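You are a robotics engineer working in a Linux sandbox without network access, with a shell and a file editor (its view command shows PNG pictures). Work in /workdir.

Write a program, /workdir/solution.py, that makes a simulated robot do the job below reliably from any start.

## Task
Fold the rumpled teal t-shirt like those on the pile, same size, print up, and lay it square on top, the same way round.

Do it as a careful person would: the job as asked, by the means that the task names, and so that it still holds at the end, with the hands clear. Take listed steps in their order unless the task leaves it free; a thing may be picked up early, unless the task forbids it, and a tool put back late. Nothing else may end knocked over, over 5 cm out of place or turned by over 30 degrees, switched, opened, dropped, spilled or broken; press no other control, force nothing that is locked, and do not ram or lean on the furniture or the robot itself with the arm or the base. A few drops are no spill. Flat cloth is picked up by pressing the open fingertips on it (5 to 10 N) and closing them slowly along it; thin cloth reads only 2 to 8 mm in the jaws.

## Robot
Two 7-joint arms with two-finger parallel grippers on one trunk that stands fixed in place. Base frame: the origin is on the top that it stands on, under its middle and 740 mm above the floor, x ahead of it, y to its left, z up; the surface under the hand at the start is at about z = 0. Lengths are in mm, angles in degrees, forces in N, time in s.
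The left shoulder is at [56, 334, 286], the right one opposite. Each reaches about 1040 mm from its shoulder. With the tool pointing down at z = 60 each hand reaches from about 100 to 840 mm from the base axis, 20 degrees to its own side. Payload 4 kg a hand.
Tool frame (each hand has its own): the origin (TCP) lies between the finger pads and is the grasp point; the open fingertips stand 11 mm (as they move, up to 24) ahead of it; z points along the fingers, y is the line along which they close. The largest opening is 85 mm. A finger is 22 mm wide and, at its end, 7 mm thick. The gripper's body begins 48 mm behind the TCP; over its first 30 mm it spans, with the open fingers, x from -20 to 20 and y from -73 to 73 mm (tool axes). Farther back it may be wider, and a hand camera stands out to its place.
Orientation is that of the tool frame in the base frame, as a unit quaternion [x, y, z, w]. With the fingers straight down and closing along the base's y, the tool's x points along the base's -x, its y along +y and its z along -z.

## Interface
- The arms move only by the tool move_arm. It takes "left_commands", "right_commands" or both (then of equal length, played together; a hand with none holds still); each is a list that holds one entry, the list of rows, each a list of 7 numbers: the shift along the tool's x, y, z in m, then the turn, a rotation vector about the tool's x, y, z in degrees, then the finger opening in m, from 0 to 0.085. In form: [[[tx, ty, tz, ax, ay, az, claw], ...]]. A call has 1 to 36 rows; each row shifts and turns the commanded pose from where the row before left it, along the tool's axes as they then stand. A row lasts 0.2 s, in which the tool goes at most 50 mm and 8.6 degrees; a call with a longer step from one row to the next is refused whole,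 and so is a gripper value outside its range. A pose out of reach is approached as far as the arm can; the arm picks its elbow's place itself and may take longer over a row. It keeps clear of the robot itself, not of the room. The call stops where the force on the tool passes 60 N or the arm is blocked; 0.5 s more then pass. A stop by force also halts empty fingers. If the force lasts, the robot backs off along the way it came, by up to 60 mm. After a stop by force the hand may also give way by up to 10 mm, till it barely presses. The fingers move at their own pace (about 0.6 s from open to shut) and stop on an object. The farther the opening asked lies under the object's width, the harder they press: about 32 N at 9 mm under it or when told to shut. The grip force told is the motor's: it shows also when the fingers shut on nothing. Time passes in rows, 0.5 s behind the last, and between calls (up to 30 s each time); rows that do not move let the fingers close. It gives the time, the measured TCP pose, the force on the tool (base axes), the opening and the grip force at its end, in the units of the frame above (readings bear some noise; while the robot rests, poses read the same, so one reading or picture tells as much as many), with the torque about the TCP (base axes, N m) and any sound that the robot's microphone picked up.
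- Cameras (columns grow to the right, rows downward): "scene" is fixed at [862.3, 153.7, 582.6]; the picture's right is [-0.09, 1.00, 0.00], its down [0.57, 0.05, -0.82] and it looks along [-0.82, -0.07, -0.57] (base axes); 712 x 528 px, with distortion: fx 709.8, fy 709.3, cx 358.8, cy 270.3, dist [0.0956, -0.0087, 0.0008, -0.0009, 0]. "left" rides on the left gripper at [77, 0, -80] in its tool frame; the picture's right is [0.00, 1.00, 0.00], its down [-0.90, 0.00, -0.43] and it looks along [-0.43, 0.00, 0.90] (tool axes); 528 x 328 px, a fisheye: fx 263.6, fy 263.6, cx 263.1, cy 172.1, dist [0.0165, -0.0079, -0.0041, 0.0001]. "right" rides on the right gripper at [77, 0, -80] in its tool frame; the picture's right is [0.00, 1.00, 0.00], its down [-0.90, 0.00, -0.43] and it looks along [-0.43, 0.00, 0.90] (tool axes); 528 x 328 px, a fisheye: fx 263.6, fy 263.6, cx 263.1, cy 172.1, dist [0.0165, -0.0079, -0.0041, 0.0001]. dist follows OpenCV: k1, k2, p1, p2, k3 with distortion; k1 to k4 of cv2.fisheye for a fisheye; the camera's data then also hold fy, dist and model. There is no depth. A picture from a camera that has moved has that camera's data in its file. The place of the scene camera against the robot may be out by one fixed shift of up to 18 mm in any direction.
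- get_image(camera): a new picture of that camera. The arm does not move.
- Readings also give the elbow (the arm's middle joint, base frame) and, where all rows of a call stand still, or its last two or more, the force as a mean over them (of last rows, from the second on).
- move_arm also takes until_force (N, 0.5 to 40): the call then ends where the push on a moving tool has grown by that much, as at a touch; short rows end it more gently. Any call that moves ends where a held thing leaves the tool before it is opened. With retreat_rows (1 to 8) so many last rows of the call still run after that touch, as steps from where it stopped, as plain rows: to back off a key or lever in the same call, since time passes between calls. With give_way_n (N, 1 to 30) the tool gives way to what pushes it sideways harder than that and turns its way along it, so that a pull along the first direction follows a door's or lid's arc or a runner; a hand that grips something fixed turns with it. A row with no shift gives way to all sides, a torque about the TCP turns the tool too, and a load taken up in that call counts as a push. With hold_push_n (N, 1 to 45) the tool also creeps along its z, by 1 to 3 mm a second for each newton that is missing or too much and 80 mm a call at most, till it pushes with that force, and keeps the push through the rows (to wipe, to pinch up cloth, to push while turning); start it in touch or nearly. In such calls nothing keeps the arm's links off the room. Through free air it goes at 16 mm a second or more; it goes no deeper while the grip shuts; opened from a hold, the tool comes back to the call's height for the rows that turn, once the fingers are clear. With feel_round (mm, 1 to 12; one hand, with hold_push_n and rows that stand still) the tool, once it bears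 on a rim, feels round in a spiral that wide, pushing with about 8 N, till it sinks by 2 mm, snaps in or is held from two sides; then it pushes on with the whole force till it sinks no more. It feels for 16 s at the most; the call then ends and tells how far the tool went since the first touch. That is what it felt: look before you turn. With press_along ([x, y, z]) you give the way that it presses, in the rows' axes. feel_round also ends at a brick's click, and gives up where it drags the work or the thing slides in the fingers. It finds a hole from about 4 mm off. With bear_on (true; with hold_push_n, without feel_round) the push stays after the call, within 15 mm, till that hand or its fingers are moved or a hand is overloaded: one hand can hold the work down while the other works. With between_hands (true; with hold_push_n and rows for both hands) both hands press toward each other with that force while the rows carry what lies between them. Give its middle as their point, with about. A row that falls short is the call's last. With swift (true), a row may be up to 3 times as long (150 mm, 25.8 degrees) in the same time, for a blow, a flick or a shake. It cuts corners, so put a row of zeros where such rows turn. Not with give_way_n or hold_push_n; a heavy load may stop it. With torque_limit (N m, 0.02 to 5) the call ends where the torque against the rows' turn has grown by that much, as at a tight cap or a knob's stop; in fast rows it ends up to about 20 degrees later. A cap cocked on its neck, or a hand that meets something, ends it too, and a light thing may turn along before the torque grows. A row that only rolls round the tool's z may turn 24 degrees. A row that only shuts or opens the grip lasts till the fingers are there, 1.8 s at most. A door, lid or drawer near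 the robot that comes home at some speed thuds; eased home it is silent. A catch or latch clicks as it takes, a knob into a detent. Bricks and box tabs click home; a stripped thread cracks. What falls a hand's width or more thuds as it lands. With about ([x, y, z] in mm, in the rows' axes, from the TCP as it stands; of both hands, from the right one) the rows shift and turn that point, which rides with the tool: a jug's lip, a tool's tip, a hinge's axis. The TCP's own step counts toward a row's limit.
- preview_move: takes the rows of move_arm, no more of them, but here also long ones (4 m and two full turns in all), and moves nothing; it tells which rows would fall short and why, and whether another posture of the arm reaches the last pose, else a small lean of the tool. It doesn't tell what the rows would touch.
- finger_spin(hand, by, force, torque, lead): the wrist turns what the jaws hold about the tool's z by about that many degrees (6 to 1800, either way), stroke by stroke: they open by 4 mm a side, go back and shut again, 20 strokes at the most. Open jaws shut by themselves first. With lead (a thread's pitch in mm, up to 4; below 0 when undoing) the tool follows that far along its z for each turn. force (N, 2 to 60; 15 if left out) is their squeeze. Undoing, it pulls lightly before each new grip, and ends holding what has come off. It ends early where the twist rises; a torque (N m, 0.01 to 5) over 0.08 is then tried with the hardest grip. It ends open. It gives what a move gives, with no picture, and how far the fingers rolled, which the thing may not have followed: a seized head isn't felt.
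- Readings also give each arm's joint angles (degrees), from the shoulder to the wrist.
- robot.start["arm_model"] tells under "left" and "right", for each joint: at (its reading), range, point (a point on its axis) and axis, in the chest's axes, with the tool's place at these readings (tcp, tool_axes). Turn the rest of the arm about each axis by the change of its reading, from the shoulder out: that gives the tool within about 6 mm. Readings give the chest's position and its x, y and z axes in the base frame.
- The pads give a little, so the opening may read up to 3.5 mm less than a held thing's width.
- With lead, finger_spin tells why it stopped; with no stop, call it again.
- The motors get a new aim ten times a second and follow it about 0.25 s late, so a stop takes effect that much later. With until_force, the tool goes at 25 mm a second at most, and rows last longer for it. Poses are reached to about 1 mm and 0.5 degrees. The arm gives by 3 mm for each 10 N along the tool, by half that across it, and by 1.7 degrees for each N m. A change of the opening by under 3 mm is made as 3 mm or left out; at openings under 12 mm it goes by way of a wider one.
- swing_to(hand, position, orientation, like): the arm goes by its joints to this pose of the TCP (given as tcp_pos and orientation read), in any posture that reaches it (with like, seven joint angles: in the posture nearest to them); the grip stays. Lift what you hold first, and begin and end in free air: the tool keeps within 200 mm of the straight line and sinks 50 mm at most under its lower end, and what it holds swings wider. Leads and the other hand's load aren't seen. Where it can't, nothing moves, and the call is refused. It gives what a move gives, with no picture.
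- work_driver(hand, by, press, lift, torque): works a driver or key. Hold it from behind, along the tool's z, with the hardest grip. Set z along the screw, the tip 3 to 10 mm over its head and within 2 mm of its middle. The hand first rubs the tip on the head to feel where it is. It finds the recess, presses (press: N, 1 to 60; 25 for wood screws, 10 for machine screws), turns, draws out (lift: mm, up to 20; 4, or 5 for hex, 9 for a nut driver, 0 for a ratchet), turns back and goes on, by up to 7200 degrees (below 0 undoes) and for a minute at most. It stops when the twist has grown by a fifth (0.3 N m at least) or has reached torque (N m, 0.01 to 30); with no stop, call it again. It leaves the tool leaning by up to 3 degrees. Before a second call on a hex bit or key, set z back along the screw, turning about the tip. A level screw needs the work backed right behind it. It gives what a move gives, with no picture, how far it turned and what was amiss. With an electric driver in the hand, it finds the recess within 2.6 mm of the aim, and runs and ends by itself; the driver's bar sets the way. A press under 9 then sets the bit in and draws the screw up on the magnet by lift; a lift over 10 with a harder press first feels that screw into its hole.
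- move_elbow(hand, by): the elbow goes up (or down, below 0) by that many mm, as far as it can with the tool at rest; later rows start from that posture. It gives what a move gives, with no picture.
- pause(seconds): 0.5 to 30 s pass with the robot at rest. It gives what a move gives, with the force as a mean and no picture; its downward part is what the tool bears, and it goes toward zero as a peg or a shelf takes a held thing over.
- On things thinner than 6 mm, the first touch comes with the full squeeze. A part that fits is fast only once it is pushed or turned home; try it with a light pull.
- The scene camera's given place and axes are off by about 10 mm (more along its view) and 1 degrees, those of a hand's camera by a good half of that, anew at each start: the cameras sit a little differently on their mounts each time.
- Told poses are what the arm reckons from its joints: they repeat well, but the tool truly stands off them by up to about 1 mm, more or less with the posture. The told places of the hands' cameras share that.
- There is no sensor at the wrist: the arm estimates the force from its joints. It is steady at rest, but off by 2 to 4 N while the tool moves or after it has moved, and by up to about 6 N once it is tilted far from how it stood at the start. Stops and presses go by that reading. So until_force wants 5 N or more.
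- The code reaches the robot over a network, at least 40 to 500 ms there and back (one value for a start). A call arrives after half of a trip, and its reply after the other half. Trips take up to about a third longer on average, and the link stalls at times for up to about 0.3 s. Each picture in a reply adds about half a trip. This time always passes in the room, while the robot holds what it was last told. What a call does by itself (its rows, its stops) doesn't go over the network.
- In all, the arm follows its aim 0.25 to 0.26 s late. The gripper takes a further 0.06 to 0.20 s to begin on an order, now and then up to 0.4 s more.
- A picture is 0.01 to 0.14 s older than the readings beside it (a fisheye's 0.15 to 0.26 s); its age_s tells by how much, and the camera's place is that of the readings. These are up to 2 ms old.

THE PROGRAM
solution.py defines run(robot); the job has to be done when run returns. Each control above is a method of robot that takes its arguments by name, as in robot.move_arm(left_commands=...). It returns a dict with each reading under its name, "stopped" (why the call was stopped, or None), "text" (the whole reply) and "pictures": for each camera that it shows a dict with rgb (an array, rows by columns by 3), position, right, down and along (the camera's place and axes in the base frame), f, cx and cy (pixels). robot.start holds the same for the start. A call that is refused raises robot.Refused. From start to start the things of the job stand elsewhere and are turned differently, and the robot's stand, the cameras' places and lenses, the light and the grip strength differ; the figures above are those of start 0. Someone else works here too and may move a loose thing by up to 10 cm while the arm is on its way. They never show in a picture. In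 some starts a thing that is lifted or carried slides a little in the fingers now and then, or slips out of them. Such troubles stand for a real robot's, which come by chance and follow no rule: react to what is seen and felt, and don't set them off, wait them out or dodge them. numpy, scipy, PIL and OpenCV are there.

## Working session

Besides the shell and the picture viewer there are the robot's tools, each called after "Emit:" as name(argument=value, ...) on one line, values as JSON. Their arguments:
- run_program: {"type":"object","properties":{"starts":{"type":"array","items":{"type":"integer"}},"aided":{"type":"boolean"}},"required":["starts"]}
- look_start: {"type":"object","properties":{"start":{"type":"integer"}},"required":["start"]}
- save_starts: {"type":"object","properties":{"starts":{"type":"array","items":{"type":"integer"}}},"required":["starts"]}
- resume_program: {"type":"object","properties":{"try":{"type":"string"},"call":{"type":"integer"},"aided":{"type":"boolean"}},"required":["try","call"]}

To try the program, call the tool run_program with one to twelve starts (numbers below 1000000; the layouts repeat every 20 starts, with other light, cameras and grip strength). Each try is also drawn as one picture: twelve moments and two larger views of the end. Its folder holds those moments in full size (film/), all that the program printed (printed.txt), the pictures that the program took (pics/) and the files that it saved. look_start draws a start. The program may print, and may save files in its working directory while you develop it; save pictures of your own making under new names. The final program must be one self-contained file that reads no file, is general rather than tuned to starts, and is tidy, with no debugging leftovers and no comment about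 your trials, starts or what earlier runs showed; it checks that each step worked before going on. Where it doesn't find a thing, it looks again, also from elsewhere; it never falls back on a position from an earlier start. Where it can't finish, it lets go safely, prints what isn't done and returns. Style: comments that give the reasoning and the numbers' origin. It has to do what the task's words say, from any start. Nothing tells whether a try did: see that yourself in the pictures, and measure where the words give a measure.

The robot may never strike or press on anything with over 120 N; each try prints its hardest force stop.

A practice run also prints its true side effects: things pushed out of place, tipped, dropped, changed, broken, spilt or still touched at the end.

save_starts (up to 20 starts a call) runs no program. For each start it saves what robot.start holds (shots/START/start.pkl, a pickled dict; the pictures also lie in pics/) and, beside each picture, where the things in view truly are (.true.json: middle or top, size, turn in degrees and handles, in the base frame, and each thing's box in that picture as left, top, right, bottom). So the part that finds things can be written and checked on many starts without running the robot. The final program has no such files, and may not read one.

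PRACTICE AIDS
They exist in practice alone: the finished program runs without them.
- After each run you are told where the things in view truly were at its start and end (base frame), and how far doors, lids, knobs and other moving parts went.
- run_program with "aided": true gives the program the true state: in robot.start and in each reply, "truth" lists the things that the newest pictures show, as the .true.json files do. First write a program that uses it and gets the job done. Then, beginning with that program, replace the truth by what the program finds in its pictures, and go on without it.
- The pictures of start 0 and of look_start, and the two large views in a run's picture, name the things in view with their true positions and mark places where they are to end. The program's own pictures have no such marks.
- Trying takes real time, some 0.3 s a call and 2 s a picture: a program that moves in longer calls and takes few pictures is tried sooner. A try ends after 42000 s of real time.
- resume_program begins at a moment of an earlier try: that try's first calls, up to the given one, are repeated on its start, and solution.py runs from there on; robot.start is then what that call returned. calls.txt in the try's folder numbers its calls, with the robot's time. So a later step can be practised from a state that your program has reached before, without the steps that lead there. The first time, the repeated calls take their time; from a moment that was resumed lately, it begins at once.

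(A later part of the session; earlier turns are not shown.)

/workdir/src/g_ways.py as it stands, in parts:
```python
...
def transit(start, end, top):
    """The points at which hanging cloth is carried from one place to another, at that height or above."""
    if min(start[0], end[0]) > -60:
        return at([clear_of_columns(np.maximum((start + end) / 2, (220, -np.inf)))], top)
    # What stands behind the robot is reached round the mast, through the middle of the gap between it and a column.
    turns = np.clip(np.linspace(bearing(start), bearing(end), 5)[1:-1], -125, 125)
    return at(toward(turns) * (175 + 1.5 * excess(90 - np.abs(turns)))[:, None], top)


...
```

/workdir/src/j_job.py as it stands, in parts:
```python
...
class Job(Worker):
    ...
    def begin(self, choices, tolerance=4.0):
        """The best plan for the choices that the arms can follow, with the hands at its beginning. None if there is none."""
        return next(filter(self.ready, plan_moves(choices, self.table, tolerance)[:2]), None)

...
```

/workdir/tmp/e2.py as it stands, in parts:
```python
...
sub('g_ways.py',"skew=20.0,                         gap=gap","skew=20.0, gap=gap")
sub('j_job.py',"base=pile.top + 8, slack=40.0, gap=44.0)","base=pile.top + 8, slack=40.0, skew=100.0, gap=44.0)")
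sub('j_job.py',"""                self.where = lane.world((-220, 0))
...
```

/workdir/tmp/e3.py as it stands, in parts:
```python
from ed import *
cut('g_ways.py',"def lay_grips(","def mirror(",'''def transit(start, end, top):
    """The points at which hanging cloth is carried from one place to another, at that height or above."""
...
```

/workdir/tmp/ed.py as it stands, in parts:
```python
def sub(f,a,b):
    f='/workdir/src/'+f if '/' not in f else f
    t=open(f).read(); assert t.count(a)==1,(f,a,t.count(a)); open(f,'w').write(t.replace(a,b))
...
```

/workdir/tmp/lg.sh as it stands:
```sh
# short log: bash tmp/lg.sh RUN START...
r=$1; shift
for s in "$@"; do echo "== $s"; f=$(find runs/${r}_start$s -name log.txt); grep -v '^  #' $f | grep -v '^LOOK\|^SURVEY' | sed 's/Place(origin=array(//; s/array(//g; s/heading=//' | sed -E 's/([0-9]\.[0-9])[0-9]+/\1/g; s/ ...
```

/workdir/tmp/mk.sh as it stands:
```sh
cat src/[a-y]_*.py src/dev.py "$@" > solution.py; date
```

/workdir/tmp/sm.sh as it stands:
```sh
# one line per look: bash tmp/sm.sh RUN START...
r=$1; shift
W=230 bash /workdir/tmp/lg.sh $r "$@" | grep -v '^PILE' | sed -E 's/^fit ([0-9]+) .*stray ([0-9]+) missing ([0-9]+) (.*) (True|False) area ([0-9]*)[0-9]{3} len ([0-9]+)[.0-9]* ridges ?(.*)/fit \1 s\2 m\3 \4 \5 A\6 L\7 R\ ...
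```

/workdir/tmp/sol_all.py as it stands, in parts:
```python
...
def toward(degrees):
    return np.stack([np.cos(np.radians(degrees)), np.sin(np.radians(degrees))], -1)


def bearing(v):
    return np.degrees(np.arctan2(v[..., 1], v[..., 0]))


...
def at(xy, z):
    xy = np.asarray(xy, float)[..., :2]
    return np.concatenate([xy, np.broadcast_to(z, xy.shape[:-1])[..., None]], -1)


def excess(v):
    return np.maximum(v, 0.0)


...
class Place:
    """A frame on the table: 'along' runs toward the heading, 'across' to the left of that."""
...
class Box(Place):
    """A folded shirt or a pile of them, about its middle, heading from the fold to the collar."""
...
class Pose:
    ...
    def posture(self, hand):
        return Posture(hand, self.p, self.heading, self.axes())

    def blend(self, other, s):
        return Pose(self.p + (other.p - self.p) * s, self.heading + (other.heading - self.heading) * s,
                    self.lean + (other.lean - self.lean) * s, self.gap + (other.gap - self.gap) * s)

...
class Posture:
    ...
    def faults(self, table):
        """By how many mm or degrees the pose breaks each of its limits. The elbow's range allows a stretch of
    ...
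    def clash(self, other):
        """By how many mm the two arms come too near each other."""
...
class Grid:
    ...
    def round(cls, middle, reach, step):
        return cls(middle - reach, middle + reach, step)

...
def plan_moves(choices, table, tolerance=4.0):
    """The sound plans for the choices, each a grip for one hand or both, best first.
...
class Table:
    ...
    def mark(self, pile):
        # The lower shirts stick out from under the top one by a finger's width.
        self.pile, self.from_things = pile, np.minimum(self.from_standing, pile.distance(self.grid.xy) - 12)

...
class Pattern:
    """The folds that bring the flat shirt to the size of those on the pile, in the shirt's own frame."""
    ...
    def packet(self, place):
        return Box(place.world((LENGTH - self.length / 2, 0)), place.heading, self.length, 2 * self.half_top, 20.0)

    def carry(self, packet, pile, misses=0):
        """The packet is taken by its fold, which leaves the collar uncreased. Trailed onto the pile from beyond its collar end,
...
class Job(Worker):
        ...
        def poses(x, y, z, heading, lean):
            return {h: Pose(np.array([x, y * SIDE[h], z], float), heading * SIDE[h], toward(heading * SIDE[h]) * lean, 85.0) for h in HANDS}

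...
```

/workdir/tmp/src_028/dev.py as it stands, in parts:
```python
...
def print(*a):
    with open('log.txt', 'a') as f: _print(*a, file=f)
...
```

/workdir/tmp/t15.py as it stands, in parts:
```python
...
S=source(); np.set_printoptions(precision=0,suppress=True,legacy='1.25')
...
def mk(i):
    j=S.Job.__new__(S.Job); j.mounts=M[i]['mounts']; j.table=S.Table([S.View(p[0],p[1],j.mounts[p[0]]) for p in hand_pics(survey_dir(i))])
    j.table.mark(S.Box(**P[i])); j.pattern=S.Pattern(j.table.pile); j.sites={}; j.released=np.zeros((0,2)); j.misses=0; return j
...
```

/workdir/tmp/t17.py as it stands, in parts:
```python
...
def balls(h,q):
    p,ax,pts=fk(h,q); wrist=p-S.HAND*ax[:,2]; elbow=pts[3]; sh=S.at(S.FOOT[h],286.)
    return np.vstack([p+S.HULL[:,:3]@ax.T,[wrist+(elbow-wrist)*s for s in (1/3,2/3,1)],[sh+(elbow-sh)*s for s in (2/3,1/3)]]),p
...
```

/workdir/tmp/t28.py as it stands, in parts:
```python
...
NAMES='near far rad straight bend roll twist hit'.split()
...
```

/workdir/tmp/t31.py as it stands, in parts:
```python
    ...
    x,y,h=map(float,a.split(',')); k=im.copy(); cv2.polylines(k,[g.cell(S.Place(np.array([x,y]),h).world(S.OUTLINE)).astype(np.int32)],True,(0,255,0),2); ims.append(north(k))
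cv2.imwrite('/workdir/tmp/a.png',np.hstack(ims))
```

```bash
cd /workdir/tmp && export OMP_NUM_THREADS=1 && grep -h SURVEY ../runs/028_start58/log.txt | cut -c1-200; grep -h PILE ../runs/031_start58/log.txt | cut -c1-200; cat > t41.py <<'E'
import sys,re; sys.path.insert(0,'/workdir/tmp')
from t28 import *
np.set_printoptions(linewidth=200)
j=mk(18); T=j.table; T.mark(S.Box(np.array([-84.,193.]),-118.54,223.3,186.3,57.)); P=S.Pattern(T.pile)
def one(site):
    place=S.Place(np.array(site[:2],float),site[2]); out=f'{site}'
    for p in S.plan_moves(P.carry(P.packet(place),T.pile),T,12.)[:3]:
        out+=f'\n cost {p.cost:.0f} {p.fault:.1f} {list(p.turns.items())}\n   '
        ps=p.poses['left']
        out+=' '.join(f'{k}:{ps[k].p} w{ps[k].posture("left").balls[10]} r{ps[k].posture("left").radius:.0f}' for k in range(6,11))
        worst=(0,)
        for k in range(len(ps)-1):
            for s in (0.25,0.5,0.75):
                po={h:p.poses[h][k].blend(p.poses[h][k+1],s).posture(h) for h in S.HANDS}
                for h in po:
                    f=po[h].faults(T); worst=max(worst,(round(f.max()),k,s,h,NAMES[f.argmax()]))
                worst=max(worst,(round(po['left'].clash(po['right'])),k,s,'clash',''))
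        out+=f'\n   between {worst}'
    return out
print('\n'.join(Pool(2).map(one,[(284,-336,66),(300,-384,78),(332,-416,96),(414,-285,114)],1)))
E
python t41.py
```

```text
SURVEY Box(origin=array([-85.3, 193.3]), heading=-118.2374496459961, length=223.8704376220703, width=185.71849060058594, top=57.0) [213.7  65.1] {'left': array([ 1.9,  1.9, -4.4, -0.3, -0.2, -0.1]), '
PILE Box(origin=array([-85., 193.]), heading=-118.47420120239258, length=223.4827117919922, width=185.69178771972656, top=57.0)
(284, -336, 66)
 cost 13 3.0 [('left', -3), ('right', -3)]
   6:[279. -67. 278.] w[ 137. -145.  542.] r481 7:[173. 150. 279.] w[ 61. 117. 566.] r213 8:[ 13. 226. 280.] w[-67. 241. 578.] r155 9:[-120.  202.  279.] w[-167.  266.  579.] r236 10:[-205.  121.  279.] w[-231.  198.  578.] r319
   between (1, 10, 0.25, 'right', 'hit')
 cost 20 2.6 [('right', -3), ('left', -3)]
   6:[ 420. -118.  279.] w[545. -92. 561.] r643 7:[316.  95. 275.] w[511. 156. 508.] r483 8:[157. 168. 268.] w[405. 257. 431.] r353 9:[ 24. 142. 260.] w[304. 250. 339.] r257 10:[-64.  57. 264.] w[210. 139. 385.] r242
   between (11, 9, 0.5, 'left', 'near')
 cost 21 7.5 [('left', -3), ('right', -1)]
   6:[274. -64. 278.] w[  78. -106.  514.] r437 7:[168. 153. 279.] w[ -6. 158. 536.] r185 8:[  8. 229. 280.] w[-141.  283.  546.] r206 9:[-125.  206.  280.] w[-247.  308.  546.] r308 10:[-211.  123.  280.] w[-311.  226.  554.] r385
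   between (5, 10, 0.25, 'right', 'hit')
(300, -384, 78)
 cost 17 3.6 [('left', -3), ('right', -3)]
   6:[ 250. -101.  277.] w[ 202. -172.  575.] r522 7:[197. 128. 278.] w[206.  76. 584.] r294 8:[ 37. 222. 280.] w[104. 188. 580.] r149 9:[-102.  198.  279.] w[ 21. 182. 564.] r153 10:[-195.  117.  278.] w[-98. 144. 571.] r243
   between (5, 8, 0.5, 'left', 'rad')
 cost 20 2.5 [('right', -3), ('left', -3)]
   6:[ 389. -132.  275.] w[517.   1. 524.] r563 7:[332.  86. 271.] w[527. 216. 474.] r481 8:[169. 170. 265.] w[416. 294. 406.] r357 9:[ 28. 144. 259.] w[308. 258. 327.] r259 10:[-64.  57. 264.] w[205. 141. 395.] r238
   between (14, 9, 0.5, 'left', 'near')
 cost 24 7.8 [('left', -3), ('right', -1)]
   6:[ 240. -100.  278.] w[  68. -152.  530.] r482 7:[185. 131. 279.] w[ 40. 116. 552.] r215 8:[ 23. 226. 279.] w[-92. 249. 566.] r172 9:[-118.  204.  280.] w[-201.  264.  572.] r269 10:[-208.  121.  280.] w[-280.  202.  570.] r363
   between (6, 10, 0.25, 'right', 'hit')
(332, -416, 96)
 cost 18 2.4 [('right', -3), ('left', -3)]
   6:[ 367. -134.  273.] w[578.  -3. 459.] r616 7:[347.  77. 269.] w[581. 202. 428.] r536 8:[178. 169. 264.] w[432. 290. 396.] r374 9:[ 30. 145. 262.] w[300. 259. 363.] r251 10:[-64.  57. 265.] w[199. 142. 403.] r234
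   between (14, 8, 0.5, 'clash', '')
 cost 23 5.1 [('left', -3), ('right', -3)]
   6:[ 210. -119.  279.] w[  99. -131.  568.] r463 7:[196. 117. 279.] w[ 89. 126. 570.] r206 8:[ 32. 226. 279.] w[-70. 256. 570.] r150 9:[-116.  204.  280.] w[-214.  254.  570.] r284 10:[-207.  120.  280.] w[-266.  193.  575.] r354
   between (10, 7, 0.75, 'left', 'rad')
 cost 35 5.4 [('right', -3), ('left', -5)]
   6:[ 363. -142.  279.] w[ 526. -116.  542.] r645 7:[344.  72. 278.] w[547. 133. 505.] r525 8:[176. 167. 275.] w[411. 259. 455.] r358 9:[ 30. 145. 269.] w[287. 262. 395.] r237 10:[-66.  58. 272.] w[185. 149. 430.] r220
   between (12, 0, 0.5, 'right', 'near')
(414, -285, 114)
 cost 11 2.6 [('left', -3), ('right', -3)]
   6:[196. -39. 280.] w[ 77. -53. 566.] r383 7:[153. 158. 280.] w[ 42. 180. 568.] r151 8:[  0. 229. 280.] w[-104.  286.  566.] r169 9:[-128.  203.  280.] w[-223.  295.  560.] r285 10:[-208.  122.  279.] w[-268.  212.  570.] r349
   between (17, 7, 0.5, 'left', 'rad')
 cost 11 4.0 [('left', -5), ('right', -3)]
   6:[197. -40. 280.] w[ 97. -63. 572.] r394 7:[154. 158. 280.] w[ 60. 168. 575.] r162 8:[  1. 228. 280.] w[-86. 271. 574.] r158 9:[-126.  202.  280.] w[-207.  277.  570.] r272 10:[-207.  122.  280.] w[-260.  209.  572.] r342
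   between (17, 7, 0.5, 'left', 'rad')
 cost 13 1.4 [('right', -3), ('left', -3)]
   6:[353. -37. 277.] w[533.  46. 515.] r552 7:[307. 123. 271.] w[535. 217. 459.] r488 8:[147. 168. 264.] w[410. 270. 392.] r355 9:[ 20. 140. 259.] w[305. 245. 320.] r260 10:[-63.  57. 263.] w[216. 137. 370.] r248
   between (10, 9, 0.5, 'left', 'near')
```

```bash
cd /workdir/tmp && export OMP_NUM_THREADS=1 && cat > e42.py <<'E'
from ed import *
sub('g_ways.py','''    turns = np.clip(np.linspace(bearing(start), bearing(end), 5)[1:-1], -125, 125)
    return at(toward(turns) * (175 + 1.5 * excess(90 - np.abs(turns)))[:, None], top)''',
'''    turns = np.clip(np.linspace(bearing(start), bearing(end), 8)[1:-1], -125, 125)
    return at(toward(turns) * (162 + 1.4 * excess(90 - np.abs(turns)))[:, None], top)''')
sub('j_job.py','plan_moves(choices, self.table, tolerance)[:2]','plan_moves(choices, self.table, tolerance)[:3]')
E
python e42.py; sed -i 's/for k in range(6,11))/for k in range(8,13))/' t41.py; python t41.py
```

```text
(284, -336, 66)
 cost 9 2.1 [('left', -3), ('right', -3)]
   8:[146. 160. 278.] w[148. 133. 587.] r216 9:[ 60. 204. 279.] w[ 80. 181. 587.] r150 10:[-24. 204. 279.] w[ 14. 187. 586.] r150 11:[-92. 190. 279.] w[-45. 189. 585.] r175 12:[-148.  167.  278.] w[-101.  196.  583.] r210
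   between (3, 9, 0.5, 'left', 'rad')
 cost 11 2.7 [('left', -5), ('right', -3)]
   8:[146. 161. 278.] w[157. 137. 587.] r216 9:[ 60. 204. 279.] w[ 88. 183. 587.] r150 10:[-23. 204. 279.] w[ 21. 185. 585.] r150 11:[-91. 189. 279.] w[-36. 186. 584.] r173 12:[-147.  167.  278.] w[-87. 191. 582.] r202
   between (4, 9, 0.5, 'left', 'rad')
 cost 17 7.6 [('left', -5), ('right', -1)]
   8:[145. 160. 278.] w[133. 129. 586.] r214 9:[ 59. 204. 278.] w[ 76. 179. 587.] r152 10:[-24. 204. 279.] w[ 21. 186. 585.] r150 11:[-91. 190. 279.] w[-37. 190. 584.] r170 12:[-148.  167.  278.] w[-100.  198.  583.] r208
   between (4, 13, 0.25, 'right', 'hit')
(300, -384, 78)
 cost 9 2.3 [('left', -3), ('right', -3)]
   8:[160. 148. 278.] w[153. 126. 587.] r224 9:[ 72. 201. 278.] w[ 81. 182. 587.] r150 10:[-16. 206. 279.] w[  8. 190. 587.] r150 11:[-88. 191. 278.] w[-54. 191. 587.] r180 12:[-149.  167.  278.] w[-111.  197.  584.] r217
   between (5, 9, 0.5, 'left', 'rad')
 cost 10 3.4 [('left', -5), ('right', -3)]
   8:[159. 147. 278.] w[147. 124. 586.] r224 9:[ 72. 201. 278.] w[ 75. 181. 587.] r150 10:[-17. 206. 278.] w[  2. 191. 587.] r150 11:[-89. 191. 278.] w[-60. 193. 587.] r182 12:[-149.  167.  278.] w[-117.  200.  584.] r220
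   between (5, 9, 0.5, 'left', 'rad')
 cost 15 5.0 [('left', -5), ('right', -1)]
   8:[160. 147. 278.] w[162. 122. 587.] r231 9:[ 74. 200. 279.] w[101. 176. 587.] r160 10:[-14. 206. 279.] w[ 38. 182. 584.] r150 11:[-86. 190. 279.] w[-24. 183. 583.] r170 12:[-147.  167.  278.] w[-93. 192. 582.] r206
   between (2, 13, 0.25, 'right', 'hit')
(332, -416, 96)
 cost 12 2.5 [('left', -3), ('right', -3)]
   8:[169. 139. 278.] w[166. 132. 587.] r225 9:[ 81. 198. 278.] w[ 94. 184. 588.] r150 10:[-10. 207. 279.] w[ 18. 186. 587.] r150 11:[-84. 191. 279.] w[-44. 182. 586.] r181 12:[-148.  167.  278.] w[-99. 190. 584.] r212
   between (6, 0, 0.5, 'clash', '')
 cost 12 3.7 [('left', -5), ('right', -3)]
   8:[169. 140. 278.] w[166. 138. 588.] r219 9:[ 82. 198. 278.] w[104. 185. 587.] r152 10:[ -9. 207. 279.] w[ 39. 182. 584.] r150 11:[-83. 190. 279.] w[-20. 176. 583.] r174 12:[-147.  166.  279.] w[-80. 184. 581.] r202
   between (7, 0, 0.5, 'clash', '')
 cost 17 4.7 [('right', -3), ('left', -3)]
   8:[297.  82. 277.] w[419. 165. 549.] r396 9:[211. 143. 275.] w[371. 238. 523.] r324 10:[121. 153. 272.] w[315. 259. 489.] r265 11:[ 48. 136. 270.] w[270. 240. 459.] r228 12:[-15. 108. 268.] w[231. 198. 434.] r216
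   between (8, 0, 0.75, 'right', 'near')
(414, -285, 114)
 cost 10 2.3 [('left', -3), ('right', -3)]
   8:[129. 172. 278.] w[102. 146. 586.] r189 9:[ 45. 206. 278.] w[ 43. 181. 587.] r150 10:[-33. 201. 279.] w[-10. 176. 587.] r169 11:[-97. 188. 279.] w[-60. 180. 586.] r192 12:[-149.  167.  278.] w[-108.  191.  584.] r218
   between (2, 3, 0.75, 'clash', '')
 cost 12 4.4 [('left', -5), ('right', -3)]
   8:[130. 171. 278.] w[128. 143. 587.] r199 9:[ 48. 206. 279.] w[ 77. 181. 586.] r150 10:[-30. 202. 279.] w[ 30. 179. 583.] r154 11:[-94. 188. 279.] w[-19. 181. 580.] r168 12:[-146.  166.  279.] w[-70. 187. 579.] r193
   between (2, 0, 0.5, 'clash', '')
 cost 13 2.1 [('right', -3), ('left', -3)]
   8:[258. 116. 276.] w[386. 192. 547.] r354 9:[175. 152. 273.] w[336. 246. 521.] r288 10:[ 97. 148. 271.] w[286. 259. 490.] r237 11:[ 34. 133. 270.] w[247. 242. 467.] r207 12:[-16. 108. 268.] w[217. 200. 450.] r204
   between (1, 13, 0.75, 'right', 'hit')
```

```bash
cd /workdir && bash tmp/mk.sh dev/x7.py
```

```text
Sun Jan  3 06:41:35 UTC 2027
```

Emit:
run_program(starts=[38,58], aided=true)

```text
start 38: the program ran to its end; ended at 289 s after 89 calls; force stops 0; side effects: none; picture: runs/032_start38/film.png
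truly, at the start (base frame, mm): toddler t-shirt middle [210.0, 70.0, 26.0], its own corners (two of the hem, then the upper outer ends) [[191.0, 70.0, 1.0], [243.0, 29.0, 1.0], [276.0, 3.0, 5.0], [122.0, 116.0, 1.0]], the middle of its top edge [251.0, -37.0, 1.0], 24% lying open
truly, at the end (base frame, mm): toddler t-shirt middle [210.0, 70.0, 26.0], its own corners (two of the hem, then the upper outer ends) [[191.0, 70.0, 1.0], [243.0, 29.0, 1.0], [276.0, 3.0, 5.0], [122.0, 116.0, 1.0]], the middle of its top edge [251.0, -37.0, 1.0], 24% lying open

start 58: the program ran to its end; ended at 284 s after 94 calls; force stops 0; side effects: none; picture: runs/032_start58/film.png
truly, at the start (base frame, mm): toddler t-shirt middle [210.0, 70.0, 26.0], its own corners (two of the hem, then the upper outer ends) [[191.0, 70.0, 1.0], [243.0, 29.0, 1.0], [276.0, 3.0, 5.0], [122.0, 116.0, 1.0]], the middle of its top edge [251.0, -37.0, 1.0], 24% lying open
truly, at the end (base frame, mm): toddler t-shirt middle [210.0, 70.0, 26.0], its own corners (two of the hem, then the upper outer ends) [[191.0, 70.0, 1.0], [243.0, 29.0, 1.0], [276.0, 3.0, 5.0], [122.0, 116.0, 1.0]], the middle of its top edge [251.0, -37.0, 1.0], 24% lying open
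```

```bash
cd /workdir && grep -h PLAN runs/032_start38/log.txt runs/032_start58/log.txt | cut -c1-140
```

```text
PLAN (284, -336, 66) 8 2.5 {'left': -3, 'right': -3} True [] l H-28 L[11.  2.] @10 L[-7.  3.] r H-30 L[-5. 21.] @10 L[-31. -19.]
PLAN (284, -336, 66) 11 4.9 {'left': -5, 'right': -3} True [] l H-208 L[14.  5.] @10 L[-9.  3.] r H-30 L[ 4. 23.] @10 L[-31. -19.]
PLAN (284, -336, 66) 12 5.5 {'left': -5, 'right': -1} True [] l H-208 L[11. -4.] @10 L[-16.   4.] r H154 L[ 4. 23.] @10 L[-29. -20.]
PLAN (300, -384, 78) 9 3.5 {'left': -3, 'right': -3} True [] l H-29 L[11.  2.] @10 L[-4.  3.] r H-30 L[-5. 21.] @10 L[-30. -19.]
PLAN (300, -384, 78) 9 3.5 {'left': -5, 'right': -3} True [] l H-208 L[ 9. 11.] @10 L[-3.  3.] r H-31 L[ 1. 22.] @10 L[-32. -18.]
PLAN (300, -384, 78) 16 4.0 {'left': -3, 'right': -1} True [] l H-33 L[12. -2.] @10 L[10. -2.] r H161 L[-15.  27.] @10 L[-44. -15.]
PLAN (332, -416, 96) 10 3.3 {'left': -5, 'right': -3} True [] l H-208 L[12.  4.] @10 L[-8.  4.] r H-31 L[-1. 21.] @10 L[-32. -18.]
PLAN (332, -416, 96) 11 3.0 {'left': -3, 'right': -3} True [] l H-28 L[12.  6.] @10 L[-4.  3.] r H-31 L[-7. 21.] @10 L[-30. -18.]
PLAN (332, -416, 96) 16 5.1 {'right': -3, 'left': -3} False [] r H-27 L[-10.  21.] @10 L[-14.   7.] l H-29 L[-32.  27.] @10 L[-35. -25.]
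PLAN (414, -285, 114) 9 2.2 {'left': -3, 'right': -3} True [] l H-29 L[11.  2.] @10 L[-3.  4.] r H-30 L[-6. 21.] @10 L[-29. -20.]
PLAN (414, -285, 114) 9 3.3 {'left': -5, 'right': -3} True [] l H-208 L[11.  0.] @10 L[-9.  4.] r H-29 L[-0. 22.] @10 L[-28. -21.]
PLAN (414, -285, 114) 18 6.5 {'right': -3, 'left': -3} True [] r H-27 L[-11.  25.] @10 L[-13.   5.] l H-26 L[-34.  28.] @10 L[-37. -25.]
PLAN (590, -355, 148) 12 2.1 {'right': -3, 'left': -3} True [] r H-27 L[-7. 10.] @10 L[-12.   8.] l H-33 L[-31.  27.] @10 L[-40. -24.]
PLAN (590, -355, 148) 28 10.1 {'right': -3, 'left': -5} True [('left', 13, " the robot's body", 12.0)] r H-35 L[-4.  6.] @10 L[-7.  6.] l H-
PLAN (204, -288, 354) 9 1.8 {'left': -7, 'right': -7} True [] l H-29 L[10.  4.] @10 L[-3.  4.] r H-32 L[-7. 21.] @10 L[-30. -17.]
PLAN (204, -288, 354) 18 7.2 {'left': -7, 'right': -5} True [] l H-32 L[14.  0.] @10 L[1. 3.] r H162 L[-15.  27.] @10 L[-39. -14.]
PLAN (188, -64, 312) 29 7.6 {'left': -7, 'right': -5} True [] l H-33 L[16. -0.] @10 L[2. 2.] r H160 L[-15.  27.] @10 L[-38. -14.]
PLAN (284, -336, 66) 9 2.1 {'left': -3, 'right': -3} True [] l H-29 L[11.  2.] @10 L[-7.  3.] r H-32 L[-11.  22.] @10 L[-33. -19.]
PLAN (284, -336, 66) 11 2.8 {'left': -5, 'right': -3} True [] l H-209 L[12.  2.] @10 L[-8.  4.] r H-34 L[ 3. 22.] @10 L[-33. -19.]
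PLAN (284, -336, 66) 13 5.3 {'left': -5, 'right': -1} True [] l H-209 L[12. -2.] @10 L[-11.   4.] r H151 L[ 5. 23.] @10 L[-35. -19.]
PLAN (300, -384, 78) 10 2.9 {'left': -3, 'right': -3} True [] l H-30 L[12.  2.] @10 L[-4.  3.] r H-31 L[-7. 20.] @10 L[-31. -19.]
PLAN (300, -384, 78) 10 3.6 {'left': -5, 'right': -3} True [] l H-209 L[10.  6.] @10 L[-3.  3.] r H-31 L[-5. 21.] @10 L[-31. -19.]
PLAN (300, -384, 78) 15 5.2 {'left': -5, 'right': -1} True [] l H-209 L[12. -2.] @10 L[-11.   5.] r H151 L[ 5. 23.] @10 L[-34. -18.]
PLAN (332, -416, 96) 12 2.3 {'left': -5, 'right': -3} True [] l H-210 L[13.  5.] @10 L[-9.  5.] r H-35 L[-2. 21.] @10 L[-32. -18.]
PLAN (332, -416, 96) 12 2.6 {'left': -3, 'right': -3} True [] l H-30 L[14.  7.] @10 L[-5.  4.] r H-32 L[-12.  22.] @10 L[-31. -18.]
PLAN (332, -416, 96) 15 3.1 {'right': -3, 'left': -3} False [] r H-29 L[-8. 14.] @10 L[-14.   8.] l H-34 L[-30.  24.] @10 L[-41. -21.]
PLAN (414, -285, 114) 10 2.9 {'left': -3, 'right': -3} True [] l H-30 L[12.  3.] @10 L[-5.  5.] r H-31 L[-9. 20.] @10 L[-32. -20.]
PLAN (414, -285, 114) 13 2.4 {'right': -3, 'left': -3} True [] r H-28 L[-7. 11.] @10 L[-9.  5.] l H-34 L[-31.  25.] @10 L[-38. -22.]
PLAN (414, -285, 114) 13 5.3 {'left': -5, 'right': -3} True [] l H-209 L[15.  3.] @10 L[-12.   4.] r H-32 L[ 4. 21.] @10 L[-33. -20.]
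PLAN (590, -355, 148) 17 5.4 {'right': -3, 'left': -3} True [] r H-28 L[-9. 18.] @10 L[-11.   7.] l H-31 L[-31.  25.] @10 L[-35. -24.]
PLAN (590, -355, 148) 25 6.4 {'right': -3, 'left': -5} True [] r H-36 L[-5.  4.] @10 L[-8.  7.] l H-192 L[-30.  27.] @10 L[-33. -26.]
PLAN (204, -288, 354) 10 2.3 {'left': -7, 'right': -7} True [] l H-30 L[11.  3.] @10 L[-0.  3.] r H-32 L[-14.  21.] @10 L[-30. -17.]
PLAN (204, -288, 354) 16 3.7 {'left': -7, 'right': -5} True [] l H-34 L[11. -2.] @10 L[0. 3.] r H158 L[-15.  27.] @10 L[-39. -15.]
PLAN (188, -64, 312) 35 10.3 {'left': -7, 'right': -5} True [('right', 13, " the robot's body", 3.0)] l H-34 L[14. -0.] @10 L[1. 3.] r H163 
```

```bash
cd /workdir && cp -r src tmp/src_032 && bash tmp/sm.sh 028 75 95 115 | cut -c1-2500
```

```text
== 75 f267 >draw_out@40 f425 >spread@58 f796 >lay_flat@76 fit 841 s32 m4312 R7920 >stroke@94 fit 870 s64 m3436 R2532 >stroke@111 fit 1024 s0 m1028 R3324 >stroke@128 fit 817 s696 m2932 R2040 >draw_out@145 f257 >spread@163 f765 >lay_flat@181 f721 >lay_flat@199 fit 1062 s0 m940 R4252 >lay_flat@217 fit 860 s0 m4928 R9732 >draw_out@235 f347 >spread@253 a pinch came up short f361 >spread@269 f795 >draw_out@287 f378 >spread@305 f688 >lay_flat@323 fit 818 s8 m7828 R10712 >stroke@341 fit 1008 s0 m2332 R6496 >stroke@358 fit 889 s0 m3404 R8712 >stroke@375 fit 1107 s0 m764 R4432 >fold@392 fold[1,-1] 790 s 0 m1588 >fold@412 packet 219x173 skew -2.6 -0.5 >stack@440 CHECK 92 0.9 [ 6.8 -0.4 -0.2 0.1] 0.9 -1.7 [-22.5 4.6] T [[74,47],[18,-70],[58,64],[39,-57]] 102 The shirt lies folded on the pile.
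== 95 f267 >draw_out@40 f351 >spread@58 f689 >lay_flat@76 a pinch came up short f674 >lay_flat@92 a pinch came up short f693 >draw_out@108 f337 >draw_out@126 f368 >spread@144 f668 >draw_out@162 a pinch came up short f672 >draw_out@178 f307 >spread@196 f352 >draw_out@214 f299 >spread@232 f689 >lay_flat@250 fit 1108 s0 m296 R6944 >stroke@268 fit 1031 s196 m0 R1512 >fold@285 fold[1,-1] 979 s 0 m0 >fold@305 a pinch came up short fold[1,-1] 972 s 0 m48 >fold@324 a pinch came up short fold[1,-1] 948 s 0 m112 >fold@343 a pinch came up short fold[1,-1] 949 s 0 m112 >slide@362 fold[1,-1] 924 s 8 m68 >fold@382 packet 231x185 skew -0.9 -2.1 >stack@410 CHECK 88 0.9 [14.5 9.2 9.8 9.4] 0.8 1.4 [-22.2 11.1] T [[63,44],[29,-69],[46,38],[16,-55]] 96 the shirt does not lie square on the pile the shirt is not to be seen on the table >take_off@469 f273 >draw_out@487 f317 >spread@505 f801 >lay_flat@523 fit 1065 s0 m1648 R6996 >stroke@541 fit 1066 s0 m732 R3764 >fold@558 fold[1,-1] 954 s 0 m808 >fold@578 packet 232x192 skew -5.5 -1.3 >stack@606 CHECK 88 0.9 [19.6 14.3 11.7 15.2] 0.8 3.7 [-18.4 3.8] T [[43,81],[28,-110],[63,50],[38,-28]] 98 the shirt does not lie square on the pile the shirt is not to be seen on the table >take_off@665 f246 >draw_out@683 a pinch came up short f239 >draw_out@699 f350 >draw_out@717 CAPPED
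== 115 f253 >draw_out@40 f322 >spread@58 f654 >lay_flat@76 a pinch came up short f635 >draw_out@92 f463 >spread@110 f822 >draw_out@128 a pinch came up short f854 >draw_out@144 f322 >spread@162 f634 >lay_flat@180 fit 859 s0 m3476 R12588 >stroke@198 fit 960 s0 m1256 R5952 >stroke@215 fit 1159 s0 m436 R3420 >stroke@232 fit 1055 s180 m504 R1648 >fold@249 fold[1,-1] 898 s 0 m1528 >fold@269 a pinch came up short fold[1,-1] 819 s 0 m1784 >fold@288 packet 226x189 skew 8.9 -0.6 the folded shirt is not square f329 >draw_out@326 a pinch came up short f315 >draw_out@342 f314 >draw_out@360 f394 >spread@378 f854 >lay_flat@396 f745 >lay_flat@414 f750 >lay_flat@432 a pinch came up short f723 >lay_flat@448 a pinch came up short f685 >lay_flat@464 a pinch came up short f656 >draw_out@480 f281 >spread@498 f707 >lay_flat@516 f637 >draw_out@534 f314 >spread@552 f755 >draw_out@570 a pinch came up short f747 >draw_out@586 f294 >spread@604 f485 >lay_flat@622 fit 924 s0 m1944 R11096 >stroke@640 fit 800 s4 m4620 R >stroke@657 fit 866 s0 m3808 R5796 >stroke@674 fit 870 s24 m1992 R7228 >lay_flat@691 CAPPED 
```

```bash
cd /workdir && for s in 75 95 115; do grep -n -B5 "pinch came up short" runs/028_start$s/log.txt | grep -E "HANDLE|move_arm" | awk 'NR%4==1 || NR%4==3' | cut -c1-250 | head -12; done
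```

```text
294-HANDLE spread call 253 3.5 0.3 {'right': ([495.0, 193.0], [535.0, 103.0, 10.0]), 'left': ([347.0, 583.0], [289.0, 441.0, 10.0])}
296-  #255 move_arm t=784.4 real=2599 | l [348,585,26] F[-1,4,3] w2.9/25 q[-42,37,0,118,-1,25,13] | r [491,191,29] F[-1,-3,6] w0.0/15 q[55,58,2,66,9,46,-44]
87-HANDLE lay_flat call 76 6.1 0.9 {'right': ([705.0, 218.0], [577.0, 247.0, 13.0]), 'left': ([549.0, 502.0], [386.0, 488.0, 13.0])}
89-  #78 move_arm t=248.7 real=667 | l [551,503,27] F[1,-1,4] w2.9/35 q[-20,48,0,91,1,42,99] | r [702,206,29] F[3,0,4] w0.0/26 q[32,76,-3,33,-24,49,-122]
107-HANDLE lay_flat call 92 16.0 3.9 {'right': ([695.0, 214.0], [564.0, 195.0, 13.0]), 'left': ([543.0, 500.0], [394.0, 451.0, 13.0])}
109-  #94 move_arm t=322.4 real=839 | l [545,499,27] F[1,0,5] w3.3/29 q[-20,47,-1,93,2,40,98] | r [693,203,28] F[2,1,4] w0.0/15 q[31,75,-5,34,-23,50,-118]
190-HANDLE draw_out call 162 0.4 0.1 {'left': ([667.0, 324.0], [540.0, 192.0, 10.0])}
192-  #164 move_arm t=523.7 real=1431 | l [669,324,27] F[1,-1,4] w0.0/26 q[1,56,0,69,1,54,-87]
358-HANDLE fold call 305 13.7 5.1 {'left': ([320.0, 564.0], [640.0, 455.0, 22.0]), 'right': ([282.0, 436.0], [602.0, 327.0, 22.0])}
360-  #307 move_arm t=893.8 real=2692 | l [330,573,28] F[-1,0,6] w0.0/27 q[-40,53,1,90,2,70,-5] | r [279,430,29] F[-2,0,8] w3.5/6 q[72,73,-1,32,-2,59,6]
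381-HANDLE fold call 324 6.2 2.1 {'left': ([328.0, 562.0], [641.0, 455.0, 22.0]), 'right': ([291.0, 433.0], [602.0, 327.0, 22.0])}
383-  #326 move_arm t=931.7 real=2766 | l [335,573,28] F[-2,1,9] w0.0/10 q[-45,53,-2,89,-2,70,-9] | r [288,429,29] F[-2,2,3] w3.3/35 q[72,75,-2,27,1,63,0]
404-HANDLE fold call 343 3.6 0.8 {'left': ([334.0, 561.0], [639.0, 456.0, 22.0]), 'right': ([295.0, 433.0], [600.0, 327.0, 22.0])}
406-  #345 move_arm t=968.6 real=2861 | l [341,572,28] F[-3,1,10] w0.0/16 q[-46,51,1,92,-7,65,-10] | r [292,429,28] F[-4,1,7] w3.3/33 q[73,75,-2,27,3,63,-3]
87-HANDLE lay_flat call 76 18.3 3.5 {'left': ([483.0, 514.0], [465.0, 460.0, 13.0]), 'right': ([667.0, 330.0], [635.0, 204.0, 13.0])}
89-  #78 move_arm t=234.2 real=741 | l [485,516,28] F[-1,1,8] w2.8/41 q[-25,42,-1,104,0,33,54] | r [656,324,28] F[0,2,2] w0.0/33 q[49,78,-3,28,12,40,-23]
149-HANDLE draw_out call 128 0.5 0.1 {'left': ([673.0, 354.0], [348.0, 592.0, 10.0])}
151-  #130 move_arm t=360.4 real=1137 | l [674,354,27] F[1,-1,3] w0.0/22 q[0,57,3,67,0,55,-87]
315-HANDLE fold call 269 1.7 0.5 {'left': ([335.0, 534.0], [649.0, 438.0, 22.0]), 'right': ([328.0, 396.0], [575.0, 320.0, 22.0])}
317-  #271 move_arm t=712.3 real=2138 | l [336,535,29] F[-4,-1,13] w2.8/8 q[-32,34,4,126,1,20,-42] | r [326,389,26] F[-1,0,0] w0.0/24 q[69,67,-2,47,3,48,-2]
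383-HANDLE draw_out call 326 0.5 0.1 {'left': ([503.0, 484.0], [348.0, 592.0, 10.0])}
385-  #328 move_arm t=841.7 real=2492 | l [502,485,31] F[-3,1,14] w1.6/36 q[-18,40,1,108,1,27,-13]
508-HANDLE lay_flat call 432 11.2 2.4 {'right': ([724.0, 237.0], [599.0, 222.0, 13.0]), 'left': ([558.0, 465.0], [434.0, 481.0, 13.0])}
510-  #434 move_arm t=1170.9 real=3722 | l [560,466,26] F[1,-2,4] w3.2/41 q[-15,47,0,92,-1,41,82] | r [718,225,28] F[2,0,2] w0.0/29 q[34,77,-1,30,-20,45,-133]
528-HANDLE lay_flat call 448 13.6 2.5 {'right': ([723.0, 241.0], [575.0, 244.0, 13.0]), 'left': ([549.0, 461.0], [384.0, 485.0, 13.0])}
530-  #450 move_arm t=1232.8 real=3829 | l [551,462,27] F[0,-1,4] w3.2/36 q[-16,46,0,94,0,39,82] | r [718,230,28] F[2,-1,4] w0.0/32 q[35,76,-2,33,-16,42,41]
```

```bash
cd /workdir && export OMP_NUM_THREADS=1 && cat > tmp/t42.py <<'E'
# show the looks before pinches that came up short, with the picks marked
import sys,re,ast,pickle,cv2,numpy as np
ims=[]
for run in sys.argv[1:]:
    look=None;h=None
    for l in open(f'/workdir/runs/{run}/log.txt'):
        if l.startswith('LOOK'): look=int(l.split()[1])
        if l.startswith('HANDLE'): h=(look,l)
        if 'move_arm' in l:
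            w=dict(re.findall(r'\| ([lr]) \S+ F\S+ w([\d.]+)',l))
            if w and min(map(float,w.values()))<30 and not locals().get('seen')==h: ww=w; seen=h
        if 'came up short' in l:
            d=ast.literal_eval(h[1][h[1].index('{'):]); o=pickle.load(open(f'/workdir/runs/{run}/o{h[0]:02d}.pkl','rb')); im=cv2.imread(f'/workdir/runs/{run}/o{h[0]:02d}.png')
            n=im.shape[0]
            hand=min(d,key=lambda k:float(ww.get(k[0],99)))
            p=np.array(d[hand][0]); c=(p-(o['middle']-330))/1.5; u,v=int(n-1-c[1]),int(n-1-c[0])
            cv2.circle(im,(u,v),3,(0,0,255),-1); im=cv2.copyMakeBorder(im,80,80,80,80,0)[v:v+160,u:u+160]; im=cv2.resize(im,(240,240),interpolation=cv2.INTER_CUBIC)
            cv2.putText(im,f'{run[9:]} {h[0]} {h[1].split()[1]} {ww[hand[0]]}',(2,14),0,0.5,(0,255,255),1); ims.append(im)
while len(ims)%5: ims.append(ims[0]*0)
cv2.imwrite('/workdir/tmp/a.png',np.vstack([np.hstack(ims[r:r+5]) for r in range(0,len(ims),5)]))
E
python tmp/t42.py 028_start75 028_start95 028_start115
```

```text
(no output)
```

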